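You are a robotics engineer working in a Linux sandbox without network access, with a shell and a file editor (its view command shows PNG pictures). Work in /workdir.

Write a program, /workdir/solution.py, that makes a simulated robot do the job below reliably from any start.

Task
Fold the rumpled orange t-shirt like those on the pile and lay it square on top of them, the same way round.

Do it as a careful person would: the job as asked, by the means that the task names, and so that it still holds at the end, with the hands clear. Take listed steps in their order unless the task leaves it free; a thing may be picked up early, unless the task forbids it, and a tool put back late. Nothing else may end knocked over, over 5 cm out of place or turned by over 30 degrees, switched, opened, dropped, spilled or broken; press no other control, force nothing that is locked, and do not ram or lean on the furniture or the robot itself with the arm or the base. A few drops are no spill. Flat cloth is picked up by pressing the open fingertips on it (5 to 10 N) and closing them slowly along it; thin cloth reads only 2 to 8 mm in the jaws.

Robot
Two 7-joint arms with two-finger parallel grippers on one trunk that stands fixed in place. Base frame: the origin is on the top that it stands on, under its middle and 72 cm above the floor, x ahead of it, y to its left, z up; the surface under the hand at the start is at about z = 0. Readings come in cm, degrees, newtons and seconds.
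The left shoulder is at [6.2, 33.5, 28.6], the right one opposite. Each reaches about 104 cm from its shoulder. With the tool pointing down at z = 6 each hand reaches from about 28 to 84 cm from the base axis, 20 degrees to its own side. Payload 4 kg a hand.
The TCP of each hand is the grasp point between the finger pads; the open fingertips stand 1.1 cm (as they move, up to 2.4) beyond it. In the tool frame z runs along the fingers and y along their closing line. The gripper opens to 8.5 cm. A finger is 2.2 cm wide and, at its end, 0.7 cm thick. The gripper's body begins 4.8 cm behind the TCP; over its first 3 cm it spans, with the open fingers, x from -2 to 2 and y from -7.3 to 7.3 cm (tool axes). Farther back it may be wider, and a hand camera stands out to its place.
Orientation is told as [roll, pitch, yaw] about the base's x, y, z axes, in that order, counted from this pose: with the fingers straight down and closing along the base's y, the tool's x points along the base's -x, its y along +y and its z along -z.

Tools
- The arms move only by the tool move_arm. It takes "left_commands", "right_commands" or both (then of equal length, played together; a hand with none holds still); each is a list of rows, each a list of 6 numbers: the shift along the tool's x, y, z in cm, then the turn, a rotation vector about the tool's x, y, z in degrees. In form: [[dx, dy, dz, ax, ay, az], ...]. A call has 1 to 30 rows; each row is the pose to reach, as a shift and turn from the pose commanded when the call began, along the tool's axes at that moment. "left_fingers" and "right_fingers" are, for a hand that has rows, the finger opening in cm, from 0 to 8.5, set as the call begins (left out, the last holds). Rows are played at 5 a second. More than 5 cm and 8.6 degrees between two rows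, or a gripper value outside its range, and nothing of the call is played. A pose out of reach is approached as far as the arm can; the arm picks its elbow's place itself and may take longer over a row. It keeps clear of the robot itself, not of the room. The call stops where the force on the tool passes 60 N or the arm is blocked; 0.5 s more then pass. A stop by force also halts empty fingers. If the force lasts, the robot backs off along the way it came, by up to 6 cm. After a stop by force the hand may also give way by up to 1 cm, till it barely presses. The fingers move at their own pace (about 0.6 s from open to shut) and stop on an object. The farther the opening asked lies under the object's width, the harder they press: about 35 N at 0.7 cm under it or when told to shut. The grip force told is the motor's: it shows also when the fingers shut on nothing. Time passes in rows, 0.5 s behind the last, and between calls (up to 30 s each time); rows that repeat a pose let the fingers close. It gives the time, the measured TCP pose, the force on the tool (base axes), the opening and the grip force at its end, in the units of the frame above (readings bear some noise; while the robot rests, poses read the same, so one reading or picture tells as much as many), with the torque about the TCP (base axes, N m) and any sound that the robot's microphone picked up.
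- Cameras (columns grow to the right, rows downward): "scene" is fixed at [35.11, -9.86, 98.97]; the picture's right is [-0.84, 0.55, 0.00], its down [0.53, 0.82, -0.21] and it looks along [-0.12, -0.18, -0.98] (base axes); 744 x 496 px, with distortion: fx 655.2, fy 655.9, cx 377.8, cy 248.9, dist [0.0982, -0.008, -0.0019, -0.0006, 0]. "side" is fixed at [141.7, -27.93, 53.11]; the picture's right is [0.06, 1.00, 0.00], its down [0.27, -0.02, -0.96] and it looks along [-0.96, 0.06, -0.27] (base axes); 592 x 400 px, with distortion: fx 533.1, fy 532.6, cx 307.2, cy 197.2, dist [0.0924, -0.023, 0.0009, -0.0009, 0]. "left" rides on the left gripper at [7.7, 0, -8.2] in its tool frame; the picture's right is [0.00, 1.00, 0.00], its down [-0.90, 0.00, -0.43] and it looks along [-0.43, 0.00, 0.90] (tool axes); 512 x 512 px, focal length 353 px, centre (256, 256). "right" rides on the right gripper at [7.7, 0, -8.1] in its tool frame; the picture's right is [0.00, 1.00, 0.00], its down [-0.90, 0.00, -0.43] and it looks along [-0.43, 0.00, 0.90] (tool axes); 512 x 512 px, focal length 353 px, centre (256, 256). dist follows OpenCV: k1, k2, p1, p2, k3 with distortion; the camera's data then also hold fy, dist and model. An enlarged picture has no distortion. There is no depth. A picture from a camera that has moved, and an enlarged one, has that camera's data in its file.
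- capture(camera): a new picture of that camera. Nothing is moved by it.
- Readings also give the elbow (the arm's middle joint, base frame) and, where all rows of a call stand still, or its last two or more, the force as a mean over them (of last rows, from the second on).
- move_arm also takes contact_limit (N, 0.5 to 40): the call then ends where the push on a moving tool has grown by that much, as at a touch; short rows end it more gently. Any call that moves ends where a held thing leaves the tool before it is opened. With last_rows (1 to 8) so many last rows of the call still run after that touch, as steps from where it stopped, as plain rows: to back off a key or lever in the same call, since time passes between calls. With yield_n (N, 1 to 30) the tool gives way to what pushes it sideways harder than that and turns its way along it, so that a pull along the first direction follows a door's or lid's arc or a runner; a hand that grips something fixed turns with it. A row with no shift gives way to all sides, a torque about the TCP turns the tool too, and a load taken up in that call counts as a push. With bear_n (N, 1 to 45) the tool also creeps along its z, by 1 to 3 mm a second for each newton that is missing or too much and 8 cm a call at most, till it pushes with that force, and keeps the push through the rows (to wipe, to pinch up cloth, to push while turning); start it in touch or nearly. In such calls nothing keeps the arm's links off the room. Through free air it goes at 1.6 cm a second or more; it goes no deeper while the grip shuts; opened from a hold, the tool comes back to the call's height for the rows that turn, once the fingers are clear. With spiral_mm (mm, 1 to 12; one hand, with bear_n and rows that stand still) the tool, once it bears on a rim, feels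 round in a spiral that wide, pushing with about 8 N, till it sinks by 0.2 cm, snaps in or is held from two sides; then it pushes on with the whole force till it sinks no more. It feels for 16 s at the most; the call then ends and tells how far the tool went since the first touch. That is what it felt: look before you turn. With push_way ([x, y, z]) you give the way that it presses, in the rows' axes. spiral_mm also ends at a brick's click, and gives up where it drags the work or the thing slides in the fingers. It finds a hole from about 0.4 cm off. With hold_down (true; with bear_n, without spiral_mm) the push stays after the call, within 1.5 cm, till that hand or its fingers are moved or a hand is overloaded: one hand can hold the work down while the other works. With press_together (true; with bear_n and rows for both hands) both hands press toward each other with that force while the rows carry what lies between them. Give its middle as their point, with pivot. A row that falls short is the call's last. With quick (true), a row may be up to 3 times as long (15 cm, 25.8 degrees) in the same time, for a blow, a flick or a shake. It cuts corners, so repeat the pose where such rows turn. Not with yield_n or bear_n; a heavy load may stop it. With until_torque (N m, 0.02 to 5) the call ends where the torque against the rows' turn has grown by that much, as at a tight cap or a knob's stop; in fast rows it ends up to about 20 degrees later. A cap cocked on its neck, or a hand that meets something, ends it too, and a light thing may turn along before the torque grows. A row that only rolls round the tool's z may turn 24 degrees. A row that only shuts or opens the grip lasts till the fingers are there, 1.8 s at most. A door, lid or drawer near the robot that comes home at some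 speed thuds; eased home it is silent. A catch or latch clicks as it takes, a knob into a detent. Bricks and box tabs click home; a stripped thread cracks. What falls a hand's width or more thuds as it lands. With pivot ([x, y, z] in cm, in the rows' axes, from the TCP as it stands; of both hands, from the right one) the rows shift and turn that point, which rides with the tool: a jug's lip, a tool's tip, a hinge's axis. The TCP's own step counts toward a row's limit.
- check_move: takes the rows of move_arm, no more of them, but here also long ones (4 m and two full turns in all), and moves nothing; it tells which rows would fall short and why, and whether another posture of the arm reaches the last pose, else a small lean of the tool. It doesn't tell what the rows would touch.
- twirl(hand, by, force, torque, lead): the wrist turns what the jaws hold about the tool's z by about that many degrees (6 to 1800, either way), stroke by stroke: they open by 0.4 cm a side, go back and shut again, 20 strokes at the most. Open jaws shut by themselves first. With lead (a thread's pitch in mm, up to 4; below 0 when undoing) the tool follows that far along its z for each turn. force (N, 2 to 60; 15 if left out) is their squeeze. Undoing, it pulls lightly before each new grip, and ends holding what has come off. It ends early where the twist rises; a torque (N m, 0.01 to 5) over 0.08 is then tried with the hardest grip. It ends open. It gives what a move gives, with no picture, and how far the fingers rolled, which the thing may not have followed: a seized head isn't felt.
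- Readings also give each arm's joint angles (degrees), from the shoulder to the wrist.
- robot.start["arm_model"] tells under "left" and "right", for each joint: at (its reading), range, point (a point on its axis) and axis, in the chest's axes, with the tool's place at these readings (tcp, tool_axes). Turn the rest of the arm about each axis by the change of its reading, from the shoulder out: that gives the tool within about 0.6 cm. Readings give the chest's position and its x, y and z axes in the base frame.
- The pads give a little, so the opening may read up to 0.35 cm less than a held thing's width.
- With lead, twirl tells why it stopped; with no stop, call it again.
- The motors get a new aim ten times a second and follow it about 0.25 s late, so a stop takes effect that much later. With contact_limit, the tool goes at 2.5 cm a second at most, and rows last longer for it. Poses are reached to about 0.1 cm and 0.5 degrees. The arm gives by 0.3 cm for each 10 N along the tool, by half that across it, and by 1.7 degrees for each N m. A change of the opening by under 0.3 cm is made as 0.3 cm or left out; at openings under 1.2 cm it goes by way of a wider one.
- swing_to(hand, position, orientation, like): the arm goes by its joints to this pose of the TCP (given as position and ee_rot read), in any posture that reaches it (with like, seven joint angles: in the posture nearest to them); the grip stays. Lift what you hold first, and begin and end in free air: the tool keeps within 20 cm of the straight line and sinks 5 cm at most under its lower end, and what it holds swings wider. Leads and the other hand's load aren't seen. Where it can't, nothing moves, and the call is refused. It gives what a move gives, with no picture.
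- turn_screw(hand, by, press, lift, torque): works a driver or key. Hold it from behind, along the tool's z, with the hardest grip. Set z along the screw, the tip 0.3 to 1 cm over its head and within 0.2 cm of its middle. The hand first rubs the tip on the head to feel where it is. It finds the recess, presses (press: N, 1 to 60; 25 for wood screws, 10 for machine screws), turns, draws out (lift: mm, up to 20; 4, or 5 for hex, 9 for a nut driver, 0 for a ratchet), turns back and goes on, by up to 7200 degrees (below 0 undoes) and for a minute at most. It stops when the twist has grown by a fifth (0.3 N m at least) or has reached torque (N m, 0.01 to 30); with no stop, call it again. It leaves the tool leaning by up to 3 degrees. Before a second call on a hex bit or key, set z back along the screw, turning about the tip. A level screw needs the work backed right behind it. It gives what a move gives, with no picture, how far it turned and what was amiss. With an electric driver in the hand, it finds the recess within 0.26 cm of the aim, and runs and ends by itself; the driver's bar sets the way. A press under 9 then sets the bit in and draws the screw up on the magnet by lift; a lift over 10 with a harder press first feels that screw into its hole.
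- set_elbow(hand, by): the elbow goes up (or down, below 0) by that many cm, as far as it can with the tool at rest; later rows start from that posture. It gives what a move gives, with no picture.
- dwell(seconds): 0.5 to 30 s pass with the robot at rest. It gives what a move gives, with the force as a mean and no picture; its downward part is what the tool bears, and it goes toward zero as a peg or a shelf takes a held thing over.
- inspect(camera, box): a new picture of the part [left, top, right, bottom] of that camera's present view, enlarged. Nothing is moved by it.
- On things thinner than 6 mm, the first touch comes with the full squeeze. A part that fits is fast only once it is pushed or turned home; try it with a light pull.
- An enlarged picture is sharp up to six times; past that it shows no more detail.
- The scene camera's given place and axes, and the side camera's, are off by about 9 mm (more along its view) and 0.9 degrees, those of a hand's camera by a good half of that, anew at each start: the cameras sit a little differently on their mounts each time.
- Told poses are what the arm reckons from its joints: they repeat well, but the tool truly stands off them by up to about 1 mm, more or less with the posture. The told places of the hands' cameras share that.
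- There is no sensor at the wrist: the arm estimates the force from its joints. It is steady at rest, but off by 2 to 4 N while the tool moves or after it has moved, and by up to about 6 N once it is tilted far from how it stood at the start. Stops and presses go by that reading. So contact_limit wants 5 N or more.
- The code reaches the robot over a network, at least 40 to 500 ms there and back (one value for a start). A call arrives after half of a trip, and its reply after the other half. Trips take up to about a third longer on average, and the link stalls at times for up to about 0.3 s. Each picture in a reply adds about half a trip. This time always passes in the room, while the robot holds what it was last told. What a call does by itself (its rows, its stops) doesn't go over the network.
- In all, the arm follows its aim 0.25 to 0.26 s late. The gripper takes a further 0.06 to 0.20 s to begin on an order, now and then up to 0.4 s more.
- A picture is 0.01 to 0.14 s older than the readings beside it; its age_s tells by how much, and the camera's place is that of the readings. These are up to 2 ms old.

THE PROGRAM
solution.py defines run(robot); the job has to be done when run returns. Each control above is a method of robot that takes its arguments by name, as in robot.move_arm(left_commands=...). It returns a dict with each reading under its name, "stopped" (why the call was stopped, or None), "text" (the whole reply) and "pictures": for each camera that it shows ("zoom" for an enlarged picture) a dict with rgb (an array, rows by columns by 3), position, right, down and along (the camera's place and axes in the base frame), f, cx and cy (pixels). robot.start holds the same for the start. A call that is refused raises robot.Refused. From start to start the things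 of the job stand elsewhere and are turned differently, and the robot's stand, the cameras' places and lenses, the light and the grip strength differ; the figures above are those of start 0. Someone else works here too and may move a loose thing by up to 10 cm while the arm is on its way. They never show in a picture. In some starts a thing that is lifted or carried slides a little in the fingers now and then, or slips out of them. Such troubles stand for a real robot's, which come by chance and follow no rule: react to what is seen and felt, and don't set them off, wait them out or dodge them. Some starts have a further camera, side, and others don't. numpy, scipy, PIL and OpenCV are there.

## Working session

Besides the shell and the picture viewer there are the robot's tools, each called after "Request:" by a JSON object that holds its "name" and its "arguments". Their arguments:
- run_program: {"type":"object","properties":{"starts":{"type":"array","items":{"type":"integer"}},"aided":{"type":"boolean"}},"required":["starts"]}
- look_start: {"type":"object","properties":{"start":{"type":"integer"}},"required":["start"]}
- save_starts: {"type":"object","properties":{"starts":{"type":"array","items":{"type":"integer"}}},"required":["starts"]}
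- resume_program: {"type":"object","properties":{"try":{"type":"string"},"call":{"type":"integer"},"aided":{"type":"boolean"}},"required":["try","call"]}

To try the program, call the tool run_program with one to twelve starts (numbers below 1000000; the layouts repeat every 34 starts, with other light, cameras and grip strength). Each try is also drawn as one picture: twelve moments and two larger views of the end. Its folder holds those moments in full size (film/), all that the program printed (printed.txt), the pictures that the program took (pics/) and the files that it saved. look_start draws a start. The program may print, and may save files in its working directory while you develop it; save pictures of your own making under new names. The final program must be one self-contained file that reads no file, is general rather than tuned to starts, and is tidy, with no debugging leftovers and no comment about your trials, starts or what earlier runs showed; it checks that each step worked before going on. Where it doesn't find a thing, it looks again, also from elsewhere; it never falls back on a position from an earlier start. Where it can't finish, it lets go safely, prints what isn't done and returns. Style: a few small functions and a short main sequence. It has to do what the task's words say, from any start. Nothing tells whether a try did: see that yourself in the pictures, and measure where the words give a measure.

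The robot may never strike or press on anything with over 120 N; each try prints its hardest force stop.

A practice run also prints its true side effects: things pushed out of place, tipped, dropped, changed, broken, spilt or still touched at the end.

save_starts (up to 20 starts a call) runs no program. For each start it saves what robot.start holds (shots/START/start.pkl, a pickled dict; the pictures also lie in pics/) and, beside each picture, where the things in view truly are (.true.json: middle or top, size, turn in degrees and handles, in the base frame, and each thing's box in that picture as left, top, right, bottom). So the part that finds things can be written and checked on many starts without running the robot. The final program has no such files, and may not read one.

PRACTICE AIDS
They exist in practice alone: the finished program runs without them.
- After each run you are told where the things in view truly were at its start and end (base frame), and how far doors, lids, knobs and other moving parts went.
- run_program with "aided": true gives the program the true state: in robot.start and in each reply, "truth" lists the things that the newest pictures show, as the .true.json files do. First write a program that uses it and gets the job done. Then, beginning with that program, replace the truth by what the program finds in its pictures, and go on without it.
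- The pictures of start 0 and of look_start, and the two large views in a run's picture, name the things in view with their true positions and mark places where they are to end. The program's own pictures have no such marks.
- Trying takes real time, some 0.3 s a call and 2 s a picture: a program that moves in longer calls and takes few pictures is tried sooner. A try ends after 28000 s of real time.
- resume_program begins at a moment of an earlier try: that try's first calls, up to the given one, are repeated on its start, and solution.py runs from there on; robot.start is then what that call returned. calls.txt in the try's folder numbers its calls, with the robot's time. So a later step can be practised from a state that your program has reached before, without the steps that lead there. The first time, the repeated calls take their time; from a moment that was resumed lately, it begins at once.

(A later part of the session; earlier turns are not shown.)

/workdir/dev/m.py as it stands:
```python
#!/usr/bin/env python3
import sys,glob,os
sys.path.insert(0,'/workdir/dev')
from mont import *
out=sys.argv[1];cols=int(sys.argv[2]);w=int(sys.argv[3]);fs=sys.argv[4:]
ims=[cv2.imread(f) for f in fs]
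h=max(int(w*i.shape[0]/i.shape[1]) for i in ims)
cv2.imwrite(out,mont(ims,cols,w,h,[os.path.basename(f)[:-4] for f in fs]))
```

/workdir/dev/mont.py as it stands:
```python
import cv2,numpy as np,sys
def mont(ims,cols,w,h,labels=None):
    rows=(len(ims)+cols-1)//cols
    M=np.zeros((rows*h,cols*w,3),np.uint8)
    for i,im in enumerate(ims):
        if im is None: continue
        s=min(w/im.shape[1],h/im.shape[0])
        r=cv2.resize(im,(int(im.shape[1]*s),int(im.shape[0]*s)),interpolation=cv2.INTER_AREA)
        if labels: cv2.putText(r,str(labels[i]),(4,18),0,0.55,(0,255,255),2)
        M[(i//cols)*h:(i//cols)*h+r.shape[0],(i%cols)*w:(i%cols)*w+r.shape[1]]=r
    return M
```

```bash
cd /workdir && sed -n 360,392p final.py; for s in 0 1 5 9 16 20; do echo == $s; grep -E "^(STEP|RESULT|TROUBLE|SPREAD|TENSION)" runs/019_start$s/log.txt | cut -c1-230; done
```

```text
            paths[OTHER[hand]] = [PARKED[OTHER[hand]]]
        self.move(paths, opening=8.5, rest=1)
        picture = dict(self.robot.capture(camera=hand)["pictures"][hand])
        picture["cx"], picture["cy"] = self.lens_shift[hand] + [picture["cx"], picture["cy"]]
        return picture

    def pinch(self, spots, opening=3.0, level=0.0, splay=0):
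        """Pinch up a ridge at each spot, given as its place and the heading of the ridge."""
        places = {hand: spots.get(hand, [self.pose[hand][:2]])[0] for hand in SIDE}
        apart, poses = places["left"] - places["right"], {}
        for hand, (place, ridge) in spots.items():
            yaw = natural_yaw(hand, place)
            yaw += wrap(ridge - yaw, 180)
            lean = -SIDE[hand] * splay * apart / norm(apart)
            poses[hand] = raised(reachable(hand, [*place, level + 2, yaw, *lean], direction(yaw)), 1.6)
        if norm(apart) < 12.5 - splay / 4 or apart[1] < -5:
            raise Trouble("the hands would be in each other's way")
        self.move({hand: [raised(pose, 12), pose] for hand, pose in poses.items()}, opening)
        self.move({hand: [self.pose[hand]] for hand in spots}, rest=8, bear_n=10)
        self.move({hand: [self.pose[hand]] for hand in spots}, 0, rest=2, bear_n=10)
        self.holding |= set(spots)
        self.move({hand: [raised(self.pose[hand], 1.2)] for hand in spots})

    def carry(self, way, **options):
        """Carry with both hands. Each stop gives the place midway between them, the height,
        the heading from right to left, their distance, and how much higher the right one is."""
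        was = heading(self.pose["left"] - self.pose["right"])
        paths = {hand: [] for hand in SIDE}
        for middle, z, angle, span, rise in way:
            turn, half = wrap(angle - was), direction(angle) * np.sqrt(span ** 2 - rise ** 2) / 2
            for hand, side in SIDE.items():
                yaw, lean = self.pose[hand][3], self.pose[hand][4:]
                paths[hand].append(np.r_[middle + side * half, z + rise * (side < 0), yaw + turn,
== 0
SPREAD {'origin': [14.6, -8.3], 'angle': -67.9, 'flat': 0.0, 'smooth': 0.0, 'width': 4.9, 'length': 18.7, 'waver': 2.4, 'print_at': [0.0, 16.0], 'print_size': [0.0, 0.0], 'collar': 19.2}
STEP spread call 16
TENSION 0.0 span 41.4 0.44 0.48
TENSION 2.9 span 43.9 0.44 0.48
TENSION 4.1 span 45.0 0.44 0.48
STEP hangs_by_hem_and_sleeve call 38
RESULT hangs_by_hem_and_sleeve False
TENSION 1.3 span 57.6 0.32 0.36
TENSION 2.3 span 60.0 0.32 0.36
TENSION 5.3 span 62.4 0.32 0.36
STEP hangs_by_hem_and_sleeve call 61
RESULT hangs_by_hem_and_sleeve False
TENSION -0.2 span 44.1 0.4 0.28
TENSION 0.0 span 46.6 0.4 0.28
TENSION -0.3 span 49.1 0.4 0.28
TENSION -0.0 span 51.7 0.4 0.28
TENSION 0.8 span 54.0 0.4 0.28
TENSION 3.5 span 56.6 0.4 0.28
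TENSION 4.8 span 57.6 0.4 0.28
STEP hangs_by_hem_and_sleeve call 88
RESULT hangs_by_hem_and_sleeve False
== 1
SPREAD {'origin': [19.0, -1.4], 'angle': -90.0, 'flat': 0.0, 'smooth': 0.0}
STEP spread call 17
TENSION 2.0 span 43.1 0.33 0.4
TENSION 3.8 span 45.4 0.33 0.4
TENSION 3.2 span 46.5 0.33 0.4
TENSION 5.4 span 47.8 0.33 0.4
STEP hangs_by_hem_and_sleeve call 39
RESULT hangs_by_hem_and_sleeve False
TENSION 2.6 span 51.9 0.33 0.4
TENSION 4.0 span 53.2 0.33 0.4
STEP hangs_by_hem_and_sleeve call 61
RESULT hangs_by_hem_and_sleeve True
STEP lay_flat call 65
TENSION 0.7 span 37.2 0.33 0.36
TENSION 1.6 span 39.8 0.33 0.36
TENSION 2.3 span 42.3 0.33 0.36
TENSION 5.0 span 44.5 0.33 0.36
SPREAD {'origin': [29.3, 0.9], 'angle': -84.7, 'flat': 0.0, 'smooth': 0.0, 'width': 15.8, 'length': 40.2, 'waver': 2.3, 'print_at': [5.1, 14.0], 'print_size': [15.0, 9.7], 'collar': 17.0}
STEP spread call 76
TROUBLE spread the trailing end of the shirt is not in view
STEP put_down call 85
SPREAD {'origin': [20.4, -3.7], 'angle': -74.1, 'flat': 0.0, 'smooth': 0.0, 'width': 12.4, 'length': 24.9, 'waver': 1.2, 'print_at': [0.0, 16.0], 'print_size': [0.0, 0.0], 'collar': 14.2}
STEP spread call 95
TROUBLE spread the trailing end of the shirt is not in view
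STEP put_down call 104
== 5
SPREAD {'origin': [15.8, -7.3], 'angle': -61.3, 'flat': 0.0, 'smooth': 0.0, 'width': 11.9, 'length': 19.8, 'waver': 3.1, 'print_at': [0.0, 16.0], 'print_size': [0.0, 0.0], 'collar': 16.0}
STEP spread call 14
TENSION 1.8 span 40.1 0.48 0.48
TENSION 2.3 span 42.4 0.48 0.51
TENSION 1.4 span 44.9 0.48 0.51
TENSION 4.0 span 47.3 0.48 0.58
STEP hangs_by_hem_and_sleeve call 37
RESULT hangs_by_hem_and_sleeve False
TENSION 2.1 span 55.8 0.45 0.51
TENSION 3.0 span 58.4 0.45 0.51
TENSION 3.4 span 59.5 0.45 0.51
TENSION 4.5 span 60.7 0.45 0.51
STEP hangs_by_hem_and_sleeve call 61
RESULT hangs_by_hem_and_sleeve False
TENSION -0.3 span 45.5 0.35 0.35
TENSION 2.9 span 47.9 0.35 0.35
TENSION 5.1 span 49.1 0.35 0.35
STEP hangs_by_hem_and_sleeve call 84
RESULT hangs_by_hem_and_sleeve True
STEP lay_flat call 88
TENSION -2.1 span 27.5 0.35 0.35
TENSION 1.2 span 29.7 0.35 0.35
TENSION 2.4 span 32.1 0.35 0.35
TENSION 4.2 span 33.4 0.35 0.35
SPREAD {'origin': [17.2, -6.8], 'angle': -66.1, 'flat': 0.0, 'smooth': 0.0}
STEP spread call 99
== 9
SPREAD {'origin': [16.2, -18.6], 'angle': -61.6, 'flat': 0.0, 'smooth': 0.0, 'width': 11.4, 'length': 19.1, 'waver': 3.1, 'print_at': [0.0, 16.0], 'print_size': [0.0, 0.0], 'collar': 16.0}
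STEP spread call 14
TENSION 0.9 span 37.6 0.46 0.42
TENSION 2.2 span 40.1 0.46 0.42
TENSION 4.2 span 42.6 0.46 0.42
STEP hangs_by_hem_and_sleeve call 36
RESULT hangs_by_hem_and_sleeve False
TENSION 2.0 span 51.2 0.42 0.49
TENSION 3.2 span 53.8 0.42 0.49
TENSION 3.9 span 55.0 0.42 0.49
TENSION 5.3 span 56.1 0.42 0.49
STEP hangs_by_hem_and_sleeve call 60
RESULT hangs_by_hem_and_sleeve True
STEP lay_flat call 64
TENSION 1.2 span 38.2 0.42 0.34
TENSION 0.8 span 40.6 0.42 0.34
TENSION 5.8 span 42.8 0.42 0.34
SPREAD {'origin': [26.5, 3.1], 'angle': -88.4, 'flat': 1.0, 'smooth': 1.0, 'width': 30.5, 'length': 45.8, 'waver': 0.1, 'print_at': [29.6, 15.9], 'print_size': [13.7, 12.7], 'collar': 16.1}
STEP tuck_near_side call 74
SPREAD {'origin': [29.6, 6.8], 'angle': -88.9, 'flat': 1.0, 'smooth': 1.0, 'width': 26.1, 'length': 46.9, 'waver': 0.1, 'print_at': [30.5, 8.1], 'print_size': [13.8, 12.4], 'collar': 7.7}
STEP tuck_far_side call 85
SPREAD {'origin': [30.2, 5.9], 'angle': -89.1, 'flat': 1.0, 'smooth': 1.0, 'width': 18.6, 'length': 46.6, 'waver': 0.4, 'print_at': [30.2, 8.2], 'print_size': [14.5, 12.4], 'collar': 9.0}
STEP halve_onto_pile call 96
TROUBLE halve_onto_pile a move ended early: out of reach
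STEP put_down call 101
== 16
SPREAD {'origin': [12.2, -7.3], 'angle': -55.7, 'flat': 0.0, 'smooth': 0.0}
STEP spread call 15
TENSION 1.5 span 34.6 0.51 0.48
TENSION -0.0 span 36.9 0.51 0.48
TENSION 1.4 span 39.4 0.51 0.48
TENSION 2.0 span 41.9 0.51 0.48
TENSION 0.9 span 44.5 0.36 0.48
TENSION 2.9 span 46.8 0.36 0.48
TENSION 3.2 span 48.1 0.36 0.48
TENSION 3.7 span 49.2 0.36 0.48
TENSION 4.4 span 50.4 0.36 0.48
STEP hangs_by_hem_and_sleeve call 42
RESULT hangs_by_hem_and_sleeve True
STEP lay_flat call 46
TENSION 1.1 span 31.9 0.36 0.33
TENSION 1.2 span 34.4 0.36 0.33
TENSION 1.6 span 36.9 0.36 0.33
TENSION 4.6 span 39.1 0.36 0.33
STEP lies_square call 61
RESULT lies_square False
== 20
SPREAD {'origin': [13.8, -23.3], 'angle': -67.7, 'flat': 0.0, 'smooth': 0.0, 'width': 4.3, 'length': 18.5, 'waver': 2.2, 'print_at': [0.0, 16.0], 'print_size': [0.0, 0.0], 'collar': 19.6}
STEP spread call 16
TENSION 1.0 span 49.6 0.28 0.48
TENSION 2.4 span 52.0 0.28 0.48
TENSION 2.0 span 53.2 0.28 0.48
TENSION 3.8 span 55.6 0.28 0.48
TENSION 4.6 span 56.9 0.28 0.48
STEP hangs_by_hem_and_sleeve call 39
RESULT hangs_by_hem_and_sleeve True
STEP lay_flat call 43
TENSION 0.8 span 37.9 0.28 0.32
TENSION 1.2 span 40.6 0.28 0.32
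TENSION 4.0 span 42.7 0.28 0.32
SPREAD {'origin': [21.6, -2.6], 'angle': -85.4, 'flat': 1.0, 'smooth': 0.0, 'width': 30.3, 'length': 44.9, 'waver': 0.1, 'print_at': [0.0, 16.0], 'print_size': [0.0, 0.0], 'collar': 15.4}
STEP turn_over call 53
STEP lay_flat call 57
TENSION 0.1 span 37.0 0.32 0.43
TENSION 1.0 span 39.7 0.32 0.43
TENSION 4.2 span 42.0 0.32 0.43
SPREAD {'origin': [24.4, 0.6], 'angle': -90.2, 'flat': 1.0, 'smooth': 0.0, 'width': 29.9, 'length': 45.2, 'waver': 0.1, 'print_at': [29.2, 15.5], 'print_size': [13.4, 12.4], 'collar': 16.5}
STEP turn_over call 67
STEP lay_flat call 71
TENSION -0.3 span 37.6 0.36 0.36
TENSION 1.3 span 40.1 0.36 0.36
TENSION 5.3 span 42.3 0.36 0.36
SPREAD {'origin': [24.5, 1.1], 'angle': -93.4, 'flat': 1.0, 'smooth': 0.0, 'width': 30.5, 'length': 45.2, 'waver': 0.1, 'print_at': [0.0, 16.0], 'print_size': [0.0, 0.0], 'collar': 17.6}
STEP turn_over call 81
STEP lay_flat call 85
TENSION 0.4 span 38.3 0.36 0.43
TENSION 1.9 span 40.8 0.36 0.43
TENSION 6.6 span 43.0 0.36 0.43
SPREAD {'origin': [21.7, -0.6], 'angle': -85.2, 'flat': 1.0, 'smooth': 1.0, 'width': 30.8, 'length': 45.8, 'waver': 0.1, 'print_at': [29.7, 14.3], 'print_size': [13.5, 12.6], 'collar': 16.5}
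STEP tuck_near_side call 95
SPREAD {'origin': [29.5, 2.3], 'angle': -94.4, 'flat': 1.0, 'smooth': 1.0, 'width': 25.6, 'length': 46.0, 'waver': 0.2, 'print_at': [30.2, 8.9], 'print_size': [13.9, 12.8], 'collar': 12.5}
STEP tuck_far_side call 109
SPREAD {'origin': [29.7, 1.5], 'angle': -93.9, 'flat': 1.0, 'smooth': 1.0, 'width': 20.1, 'length': 46.5, 'waver': 0.6, 'print_at': [29.9, 9.3], 'print_size': [14.4, 12.8], 'collar': 12.9}
STEP halve_onto_pile call 120
```

```bash
cd /workdir && cat dev/r.py && python3 dev/r.py 019 4 20 0 1 5
```

```text
#!/usr/bin/env python3
# r.py NNN [first last] : rows = starts, cols = looks
import sys,glob,os,numpy as np,cv2
sys.path.insert(0,'/workdir/dev')
from mont import mont
ds=sorted(glob.glob(f'/workdir/runs/{sys.argv[1]}_start*'),key=lambda d:int(d.split('start')[-1]))
if len(sys.argv)>4: ds=[d for d in ds if d.split('start')[-1] in sys.argv[4:]]
a,b=(int(sys.argv[2]),int(sys.argv[3])) if len(sys.argv)>2 else (6,99)
rows=[[f for f in sorted(glob.glob(d+'/v*.png')) if a<=int(f[-6:-4])<=b] for d in ds]
n=min(7,max(map(len,rows))); w=min(420,1900//n); ims=[];names=[]
for d,r in zip(ds,rows):
    for k in range(-(-len(r)//n)*n):
        if k<len(r): ims.append(cv2.imread(r[k])[50:350,70:590]); names.append(d.split('start')[-1]+' '+os.path.basename(r[k])[1:3])
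        else: ims.append(None); names.append('')
cv2.imwrite('/workdir/dev/v.png',mont(ims,n,w,int(w*300/520),names))
```

View /workdir/dev/v.png

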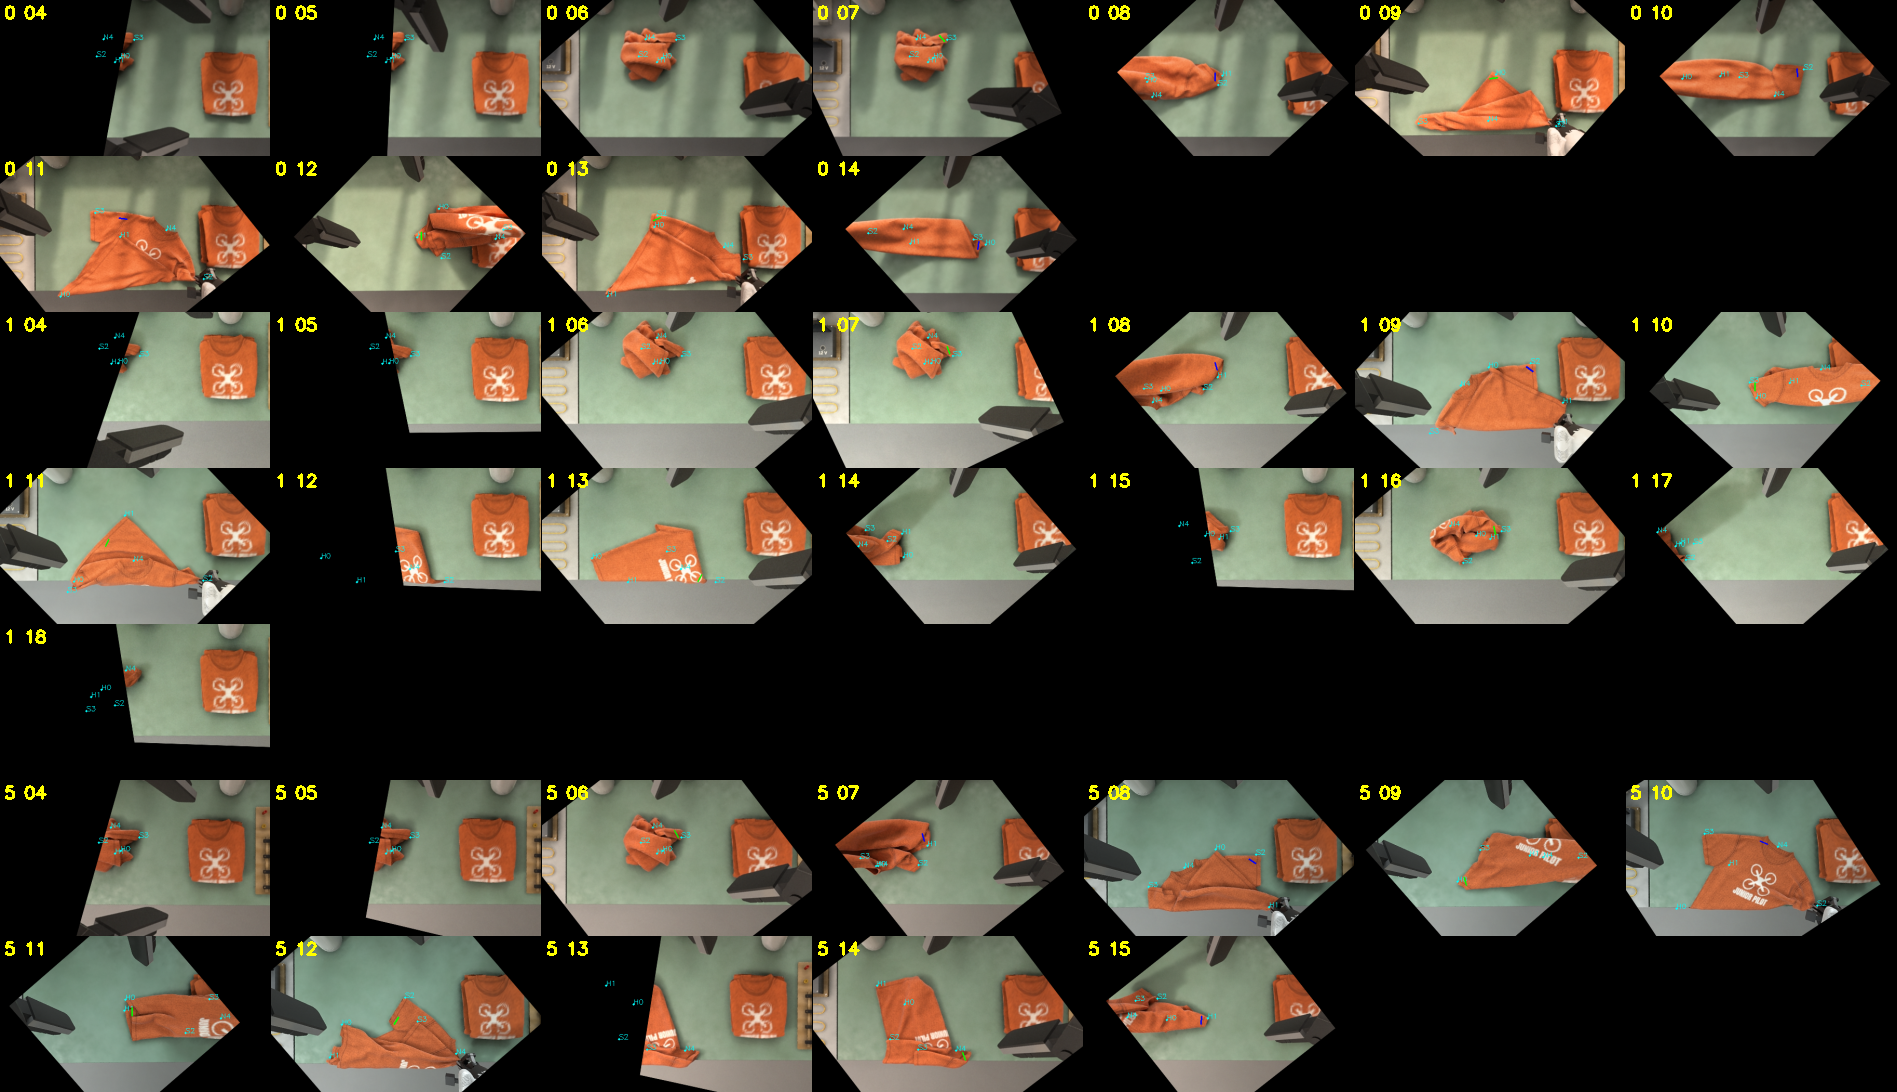

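```bash
cd /workdir && python3 dev/r.py 019 6 26 9 16 20; tail -22 runs/019_start9/log.txt | cut -c1-220; echo; tail -30 runs/019_start16/log.txt | cut -c1-200
```

```text
    93 l [33.7 23.6 47.3] F [-1.6, -0.4, -0.3] w 8.47 n 11 t268 r4 [  6 -20  -5  97  -5  78   6] 
    93 r [ 30. -64.  42.] F [0.3, -0.1, 2.4] w 8.51 n 11 t268 r4 [-20  12  42  74  -8  96   9] 
LOOK v15 call 94 left [36.8 22.4] 58 ([[44.2, 7.2, 0.2], [36.7, 5.8, 0.2], [47.0, -32.2, 0.2], [35.6, -31.4, 0.6]], [39.5, -40.6, 0.2], 0.49, 2.3) ([37.0, 22.3, 3.1], 91.0)
PILE [36.8 22.4] 180.0 [22.8 20.8] top 3.78 edge 58.2 lens [ 0.6 -1.6]
    95 l [35.1 -9.4 47.3] F [-4.0, -0.6, 0.1] w 8.47 n 9 t272 r3 [ 28  12 -36  69  10  74  -7] 
    95 r [ 30.1 -64.1  42. ] F [1.3, 0.2, 1.7] w 8.51 n 9 t272 r3 [-20  12  42  74  -8  96   9] 
LOOK v16 call 96 left [ 37.  -12.1] 58 ([[44.2, 7.2, 0.2], [36.7, 5.8, 0.2], [47.0, -32.2, 0.2], [35.6, -31.4, 0.6]], [39.5, -40.6, 0.2], 0.49, 2.3) None
SPREAD {'origin': [30.2, 5.9], 'angle': -89.1, 'flat': 1.0, 'smooth': 1.0, 'width': 18.6, 'length': 46.6, 'waver': 0.4, 'print_at': [30.2, 8.2], 'print_size': [14.5, 12.4], 'collar': 9.0}
STEP halve_onto_pile call 96
    97 l [ 34.4 -16.8   3.5] F [-0.2, -0.3, 0.0] w 6.99 n 16 t277 r8 [ 63  49  -9  87  35  42 -95] 
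    97 r [ 44.9 -16.6   3.5] F [0.8, 0.1, 2.2] w 7.03 n 16 t277 r8 [ 23  46   7  93 -12  56  -8] 
    98 l [ 35.  -16.9   2.1] F [-2.8, 0.9, 9.4] w 7.07 n 9 t280 r26 [ 63  51  -8  86  35  41 -96] 
    98 r [ 44.6 -16.6   2.2] F [1.4, 0.7, 7.5] w 7.07 n 9 t280 r26 [ 23  47   7  95 -12  54  -8] 
    99 l [ 35.  -16.9   2.9] F [0.3, 0.7, 9.5] w 0.76 n 3 t283 r47 [ 63  50  -8  86  35  42 -95] 
    99 r [ 44.8 -16.6   3. ] F [0.2, 0.8, 11.4] w 0.68 n 3 t283 r47 [ 23  47   7  93 -12  56  -8] 
    100 l [ 34.8 -16.7   3.5] F [-1.4, -0.2, 0.9] w 0.72 n 1 t284 r21 [ 63  50  -8  86  34  43 -95] 
    100 r [ 44.7 -16.7   3.8] F [-2.5, 1.0, 1.3] w 0.68 n 1 t284 r21 [ 23  46   7  93 -11  57  -8] 
PINCH {'left': ([34.4, -16.8], 1, 0.72), 'right': ([45.0, -16.6], 1, 0.68)} span 9.8
    101 l [ 34.6 -16.8  27.3] F [-0.7, -1.2, -0.4] w 0.72 n 29 t289 r68 [ 93  38  47  71 -13  71 -53] 
    101 r [ 44.7 -16.7  31. ] F [0.1, -0.1, 0.1] w 0.68 n 29 t289 r68 [ 23  27   8  71  -8  97 -14] 
TROUBLE halve_onto_pile a move ended early: out of reach
STEP put_down call 101

    49 l [49.8 21.8 24. ] F [-1.4, -1.4, -0.5] w 0.36 n 3 t125 r45 [  2  24 -17  89   7  67  72] 
    49 r [26.6 -6.9 23.9] F [0.1, 1.5, -0.8] w 0.33 n 3 t125 r45 [ 16  11 -41 110   8  61 -10] 
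TENSION 1.6 span 36.9 0.36 0.33
    50 l [50.5 22.6 24.1] F [-2.4, -5.1, -0.1] w 0.36 n 3 t127 r29 [  0  24 -17  88   7  68  74] 
    50 r [26.  -7.8 24.1] F [1.6, 3.6, -0.1] w 0.33 n 3 t127 r29 [ 14   9 -41 112   7  60  -8] 
TENSION 4.6 span 39.1 0.36 0.33
    51 l [52.3 13.   4.1] F [-1.0, -5.3, 1.3] w 0.36 n 24 t132 r81 [ 13  46 -16  93  17  42  17] 
    51 r [ 51.9 -25.8   4. ] F [-0.1, 2.9, 0.3] w 0.33 n 24 t132 r81 [  1  42 -10 101  11  37  71] 
    52 l [52.3 13.   4.1] F [-1.2, -0.9, -0.1] w 3.57 n 3 t135 r41 [ 12  45 -16  94  17  42  18] 
    52 r [ 51.9 -25.9   4. ] F [-0.8, -0.2, 0.9] w 3.51 n 3 t135 r41 [  1  42 -10 101  11  37  71] 
    53 l [52.3 13.1 16. ] F [-1.7, -1.0, -0.2] w 3.57 n 3 t136 r15 [ 10  35 -19  87  13  59  21] 
    53 r [ 51.9 -25.9  16. ] F [-1.4, -0.3, 1.1] w 3.51 n 3 t136 r15 [  0  30 -14  95   8  54  73] 
    54 l [23.7 32.1 47.2] F [-0.4, -1.4, -0.7] w 8.52 n 19 t141 r5 [ -2 -24  -2  94  -1  99   2] 
    54 r [ 29.9 -63.9  42.1] F [-1.3, 0.8, 0.0] w 8.52 n 19 t141 r5 [-33  10  24  74  -4  95   5] 
LOOK v09 call 55 left [27.2 32.1] 58 ([[48.9, 3.8, -69.7], [44.7, -8.9, -71.8], [41.3, -30.7, -71.9], [71.2, -25.9, -71.9]], [47.5, -35.0, -71.4], 0.42, -65.0) ([27.0, 32.3, 3.1], 91.0)
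PILE [27.2 32.1] 180.0 [23.2 21. ] top 4.69 edge 48.3 lens [ 0.6 -1.2]
    56 l [33.2  0.2 47.2] F [-0.5, -0.7, 0.2] w 8.52 n 9 t144 r3 [ 14  -1 -33  83  -2  73   2] 
    56 r [ 30.1 -64.   42. ] F [-0.6, -0.2, 0.1] w 8.52 n 9 t144 r3 [-33  10  24  74  -4  95   5] 
LOOK v10 call 57 left [35.3 -2.4] 58 ([[48.9, 3.8, -69.7], [44.7, -8.9, -71.8], [41.3, -30.7, -71.9], [71.2, -25.9, -71.9]], [47.5, -35.0, -71.4], 0.42, -65.0) None
    58 l [ 33.8 -21.4  47.3] F [-1.8, -0.1, 0.5] w 8.52 n 6 t147 r3 [ 45  28 -38  49  23  82 -11] 
    58 r [ 29.9 -64.   42. ] F [-0.4, -0.5, 0.2] w 8.52 n 6 t147 r3 [-33  11  24  74  -4  95   5] 
LOOK v11 call 59 left [ 35.3 -24.4] 58 ([[48.9, 3.8, -69.7], [44.7, -8.9, -71.8], [41.3, -30.7, -71.9], [71.2, -25.9, -71.9]], [47.5, -35.0, -71.4], 0.42, -65.0) None
    60 l [32.4 21.1 47.3] F [-1.0, -0.6, -0.3] w 8.52 n 11 t151 r4 [  6 -20  -8  97  -7  78  10] 
    60 r [ 30.  -63.9  42. ] F [-0.9, 0.4, -0.5] w 8.52 n 11 t151 r4 [-33  11  24  74  -4  95   4] 
LOOK v12 call 61 left [35.3 19.6] 58 ([[48.9, 3.8, -69.7], [44.7, -8.9, -71.8], [41.3, -30.7, -71.9], [71.2, -25.9, -71.9]], [47.5, -35.0, -71.4], 0.42, -65.0) None
STEP lies_square call 61
    62 l [23.8 32.2 47.3] F [-0.9, 0.0, 0.4] w 8.52 n 5 t153 r2 [ -1 -24  -1  94  -1  99   2] 
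    62 r [ 30.  -64.1  42. ] F [-0.9, -0.2, -0.2] w 8.52 n 5 t153 r2 [-33  11  25  73  -5  96   5] 
LOOK v13 call 63 left [27.2 32.1] 58 ([[48.9, 3.8, -69.7], [44.7, -8.9, -71.8], [41.3, -30.7, -71.9], [71.2, -25.9, -71.9]], [47.5, -35.0, -71.4], 0.42, -65.0) ([27.0, 32.3, 3.1], 91.0)
RESULT lies_square False
```

View /workdir/dev/v.png

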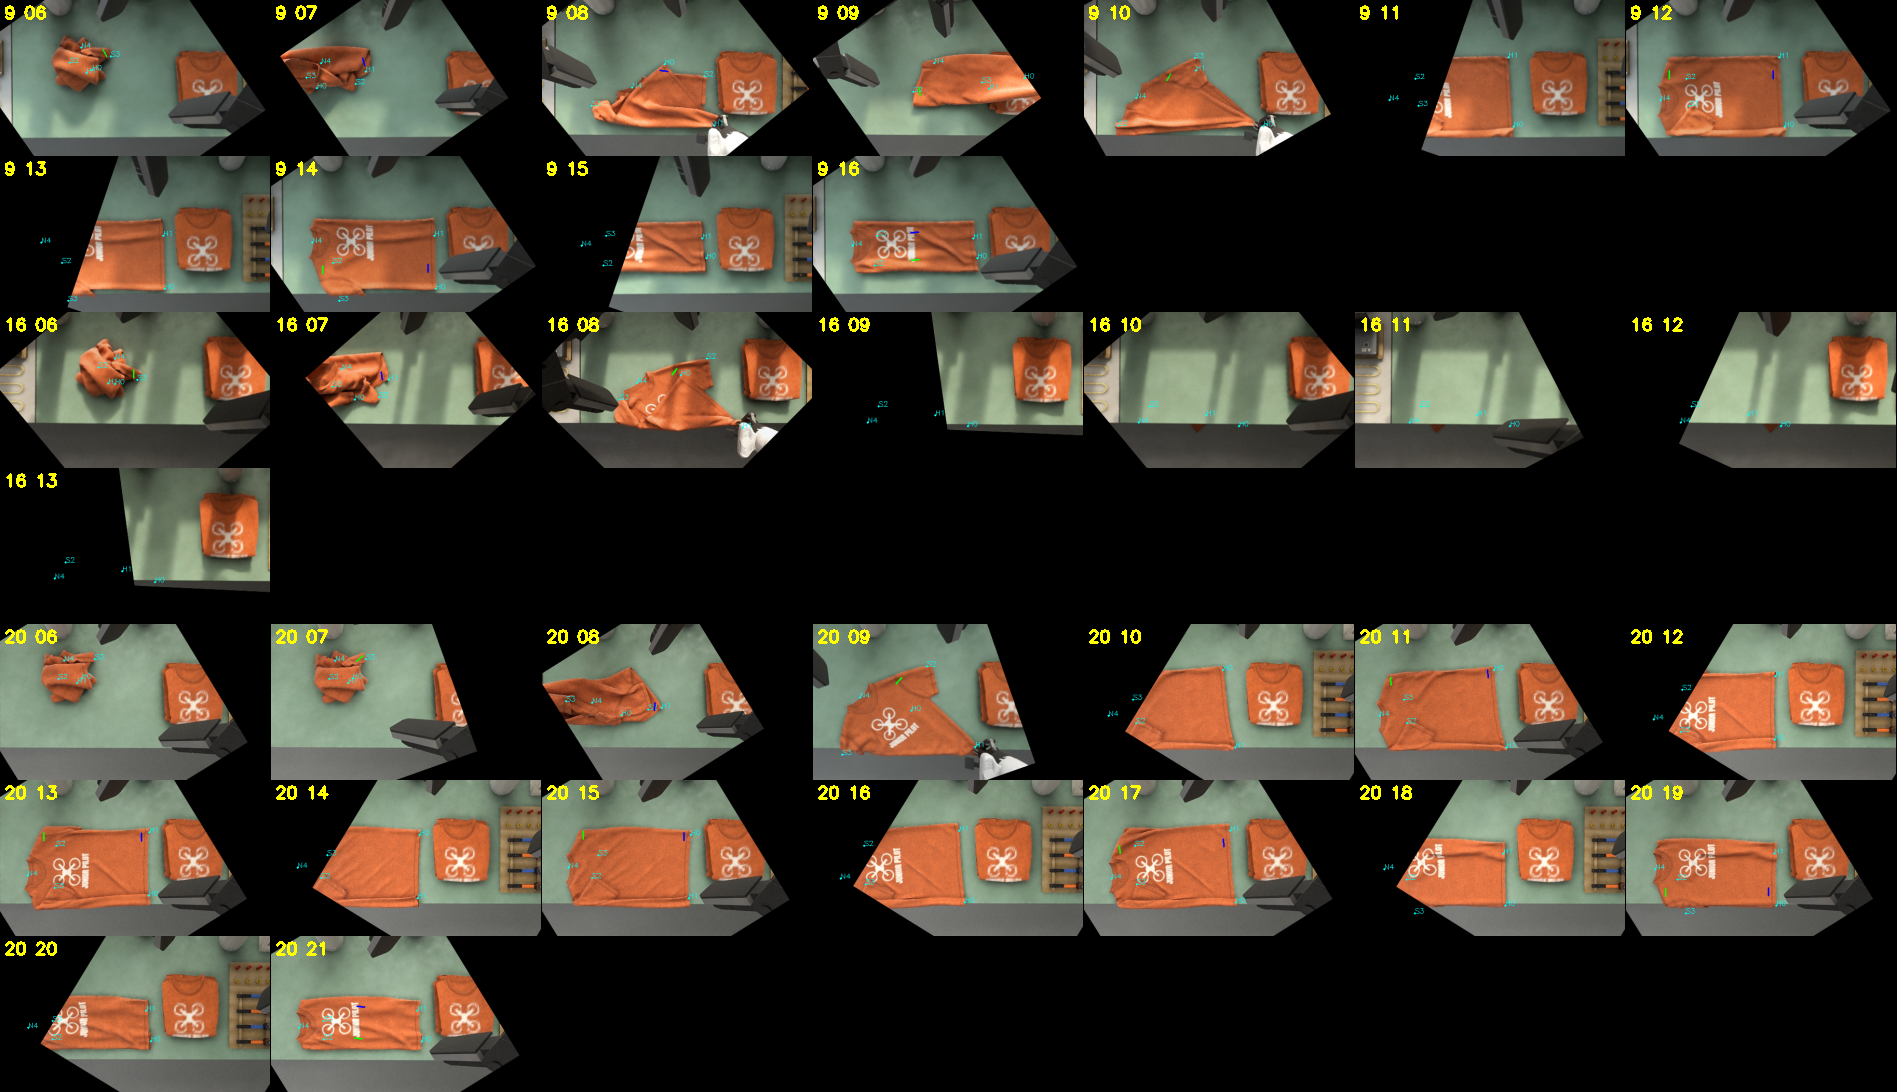

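```bash
cd /workdir && for d in runs/013_start* runs/014_start* runs/019_start*; do echo == $d; grep -E "^PINCH" $d/log.txt 2>/dev/null| head -2 | cut -c1-150; done; grep -n -A14 "^def trail\|^def open_out\|^def spread" dev/final_left.py | head -90; tail -8 runs/019_start20/log.txt | cut -c1-170; ls runs/019_start5 runs/019_start5/film
```

```text
== runs/013_start1
== runs/014_start0
PINCH {'left': ([19.8, -6.4], -45, 0.56)} span 70.2
PINCH {'right': ([26.1, -9.8], 76, 0.4)} span 39.0
== runs/014_start1
PINCH {'left': ([19.7, -3.8], -77, 0.44)} span 72.4
PINCH {'right': ([28.8, -18.5], 84, 0.23)} span 46.9
== runs/014_start16
PINCH {'left': ([28.9, -4.5], -92, 0.48)} span 71.1
PINCH {'right': ([26.0, -9.7], 77, 0.39)} span 38.3
== runs/014_start20
PINCH {'left': ([18.2, -21.8], -44, 0.52)} span 58.7
PINCH {'right': ([34.1, -21.1], 89, 0.13)} span 46.3
== runs/014_start5
PINCH {'left': ([25.7, -4.2], -64, 0.38)} span 71.5
PINCH {'right': ([29.1, -21.1], 83, 0.26)} span 46.7
== runs/014_start9
PINCH {'left': ([25.4, -15.6], -62, 0.57)} span 62.4
PINCH {'right': ([39.5, -17.8], 96, 0.23)} span 43.3
== runs/019_start0
PINCH {'right': ([19.8, -6.3], -50, 0.48)} span 79.3
PINCH {'left': ([34.7, -5.5], -89, 0.44)} span 37.2
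== runs/019_start1
PINCH {'right': ([19.7, -3.8], -74, 0.4)} span 76.8
PINCH {'left': ([25.9, -5.1], -75, 0.36)} span 38.3
== runs/019_start16
PINCH {'right': ([28.9, -4.5], -93, 0.48)} span 77.1
PINCH {'left': ([29.5, -13.3], -83, 0.51)} span 32.2
== runs/019_start20
PINCH {'right': ([18.3, -21.8], 222, 0.52)} span 92.8
PINCH {'left': ([36.8, -12.6], -94, 0.28)} span 43.5
== runs/019_start5
PINCH {'right': ([25.7, -4.2], -63, 0.51)} span 77.0
PINCH {'left': ([27.1, -13.5], -75, 0.48)} span 36.1
== runs/019_start9
PINCH {'right': ([25.4, -15.6], -62, 0.42)} span 86.9
PINCH {'left': ([28.8, -20.3], -77, 0.46)} span 34.4
474:def trail(arms, bench, hand):
475-    """Let the shirt hang from one hand, then draw it out along the table."""
476-    side, (x, y) = SIDE[hand], bench.middle
477-    begin, yaw = np.clip(y - 23 * side, -32, 32), 180 - 90 * side
478-    arms.move({hand: [raised(arms.pose[hand], 20), [x, begin + 8 * side, 60, yaw], [x, begin, 60, yaw]]}, rest=4)
479-    arms.move({hand: [[x, begin + along * side, z, yaw] for along, z in ((14, 55), (36, 41), (57, 22))]})
480-
481-
482-def pinch_far_end(arms, bench, hand):
483-    """With the hand that is free, take the end of the shirt that trails farthest from the other."""
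484-    head = arms.pose[OTHER[hand]][:2]
485-    outlines = Plan(arms.look(hand, head + [0, 42 * SIDE[hand]], height=44)).outlines(without=bench.pile)
486-    end = outlines[0][np.argmax(norm(outlines[0] - head, axis=1))] if outlines else head
487-    if not 18 < norm(end - head) < 58:
488-        raise Trouble("the trailing end of the shirt is not in view")
--
511:def spread(arms, bench, hand, outline, tip):
512-    """From any tip of the shirt to the shirt lying flat."""
513-    for _ in range(4):
514-        arms.move({OTHER[hand]: [PARKED[OTHER[hand]]]})
515-        arms.pinch({hand: pinch_spot(outline, tip)}, opening=4)
516-        trail(arms, bench, hand)
517-        pinch_far_end(arms, bench, OTHER[hand])
518-        span = arms.lift_taut()
519-        y = max(bench.middle[1] - 24, -42) + span / 2
520-        lay_outward(arms, y, span, 42, min(bench.edge, 53))
521-        line = Frame(arms.pose["right"], 90)
522-        arms.let_go(["left"], opening=5)
523-        outlines = Plan(arms.look("left", [33, y])).outlines(without=bench.pile)
524-        if not outlines:
525-            raise Trouble("the shirt is not in view")
LOOK v21 call 120 left [ 37.  -17.3] 58 ([[45.5, 2.0, 0.2], [33.8, 0.3, 0.4], [44.7, -35.6, 0.2], [37.7, -35.8, 0.5]], [40.2, -45.1, 0.2], 0.51, 2.9) None
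SPREAD {'origin': [29.7, 1.5], 'angle': -93.9, 'flat': 1.0, 'smooth': 1.0, 'width': 20.1, 'length': 46.5, 'waver': 0.6, 'print_at': [29.9, 9.3], 'print_size': [14.4, 12.8
STEP halve_onto_pile call 120
    121 l [ 32.2 -21.7   3.7] F [-0.2, -1.2, -0.5] w 7.04 n 15 t284 r6 [ 61  54 -20  79  43  50 -97] 
    121 r [ 44.5 -22.2   3.7] F [-0.1, -0.4, 0.8] w 7.0 n 15 t284 r6 [ 12  44   1  98  -6  53 -10] 
    122 l [ 32.7 -21.8   2.1] F [-1.7, 0.8, 9.9] w 7.13 n 9 t286 r18 [ 61  56 -19  78  44  48 -98] 
    122 r [ 44.  -22.2   2.2] F [0.4, -0.6, 10.5] w 7.04 n 9 t286 r18 [ 12  46   1  99  -6  50 -11] 
PINCH {'left': ([32.2, -21.5], -4, 7.13), 'right': ([44.4, -22.3], -4, 7.04)} span 11.3
runs/019_start5:
calls.txt
film
film.png
log.txt
pics
printed.txt
solution.py
v01.pkl
v01.png
v02.pkl
v02.png
v03.pkl
v03.png
v04.pkl
v04.png
v05.pkl
v05.png
v06.pkl
v06.png
v07.pkl
v07.png
v08.pkl
v08.png
v09.pkl
v09.png
v10.pkl
v10.png
v11.pkl
v11.png
v12.pkl
v12.png
v13.pkl
v13.png
v14.pkl
v14.png
v15.pkl
v15.png

runs/019_start5/film:
00_0s.png
01_22s.png
02_43s.png
03_68s.png
04_86s.png
05_104s.png
06_116s.png
07_144s.png
08_175s.png
09_209s.png
10_250s.png
11_291s.png
```

```bash
cd /workdir && python3 dev/r.py 014 6 12
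```

```text
(no output)
```

View /workdir/dev/v.png

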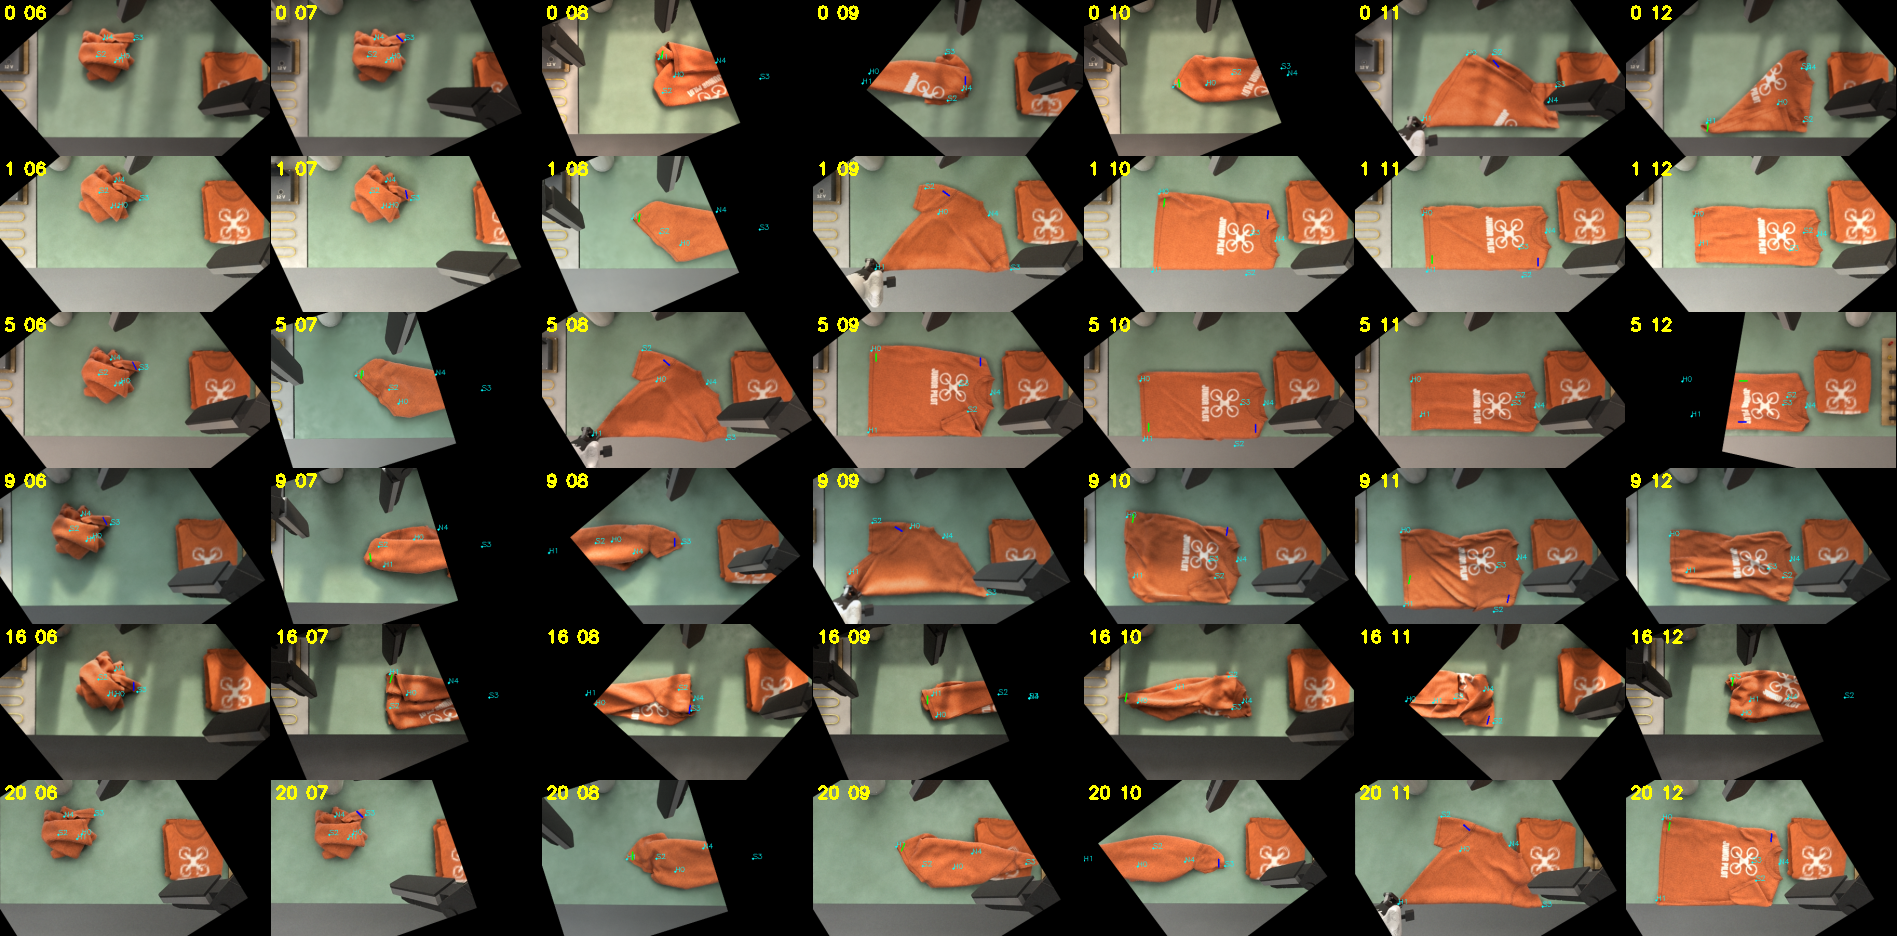

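```bash
cd /workdir && grep -n -B1 -A12 "^STEP spread call 14" runs/019_start5/log.txt | cut -c1-170 | head -30; ls runs/019_start{0,1,9,16,20}/film | tr '\n' ' '; python3 dev/m.py dev/v.png 3 620 runs/019_start5/film/0[2-4]*.png runs/019_start16/film/0[3-8]*.png
```

```text
22-SPREAD {'origin': [15.8, -7.3], 'angle': -61.3, 'flat': 0.0, 'smooth': 0.0, 'width': 11.9, 'length': 19.8, 'waver': 3.1, 'print_at': [0.0, 16.0], 'print_size': [0.0, 0
23:STEP spread call 14
24-    15 l [29.9 61.9 42.1] F [-0.2, 0.3, -0.6] w 8.51 n 15 t38 r5 [ -1  12  64  77 -11  96  13] 
25-    16 r [25.9 -6.8 16.7] F [0.8, -1.3, 0.8] w 4.03 n 21 t43 r5 [ 32  16 -25 119   9  46  46] 
26-    17 r [25.7 -4.3  3.6] F [-1.6, -1.9, -0.1] w 4.03 n 4 t44 r9 [ 42  35 -16 124  23  24  38] 
27-    18 r [25.8 -4.3  2.1] F [-1.7, -1.4, 9.6] w 4.03 n 9 t47 r33 [ 44  36 -14 124  25  21  37] 
28-    19 r [25.8 -4.2  2.3] F [-0.8, -0.8, 11.1] w 0.51 n 3 t53 r81 [ 44  36 -15 124  24  21  37] 
29-    20 r [25.8 -4.4  3.1] F [-0.2, -0.9, 0.8] w 0.51 n 1 t54 r10 [ 43  35 -16 124  24  23  38] 
30-PINCH {'right': ([25.7, -4.2], -63, 0.51)} span 77.0
31-    21 r [35. 24. 60.] F [-0.9, -1.7, -0.2] w 0.48 n 25 t59 r67 [ 52  24 -25  35  16  80  21] 
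32-    22 r [ 34.9 -38.8  28. ] F [-0.3, -1.8, 0.4] w 0.48 n 16 t63 r42 [ -8   0   3 111   0  68 101] 
33-    23 l [32.8 -0.9 33.1] F [-1.0, -0.9, -2.1] w 8.51 n 16 t68 r40 [ 50   0  -1 107   0  47   0] 
34-LOOK v07 call 24 left [34.9 -3.8] 44 ([[38.1, -31.6, 1.3], [30.2, -12.0, 0.3], [37.7, -15.2, 1.4], [35.0, -37.7, 26.2]], [38.1, -31.0, 8.6], 0.25, 30.4) ([32.0, 27.3, 
35-    25 l [ 27.1 -13.4   3.6] F [0.2, 0.3, 0.0] w 4.03 n 8 t70 r19 [61 45 -5 92  6 42  5] 
runs/019_start0/film: 00_0s.png 01_22s.png 02_45s.png 03_60s.png 04_82s.png 05_104s.png 06_131s.png 07_161s.png 08_191s.png 09_212s.png 10_252s.png 11_290s.png  runs/019_start1/film: 00_0s.png 01_21s.png 02_43s.png 03_68s.png 04_86s.png 05_104s.png 06_119s.png 07_148s.png 08_176s.png 09_211s.png 10_259s.png 11_292s.png  runs/019_start16/film: 00_0s.png 01_16s.png 02_30s.png 03_43s.png 04_53s.png 05_69s.png 06_81s.png 07_94s.png 08_110s.png 09_122s.png 10_141s.png 11_154s.png  runs/019_start20/film: 00_0s.png 01_21s.png 02_43s.png 03_68s.png 04_85s.png 05_105s.png 06_119s.png 07_148s.png 08_174s.png 09_206s.png 10_247s.png 11_293s.png  runs/019_start9/film: 00_0s.png 01_22s.png 02_46s.png 03_65s.png 04_82s.png 05_105s.png 06_119s.png 07_141s.png 08_174s.png 09_209s.png 10_253s.png 11_293s.png 
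```

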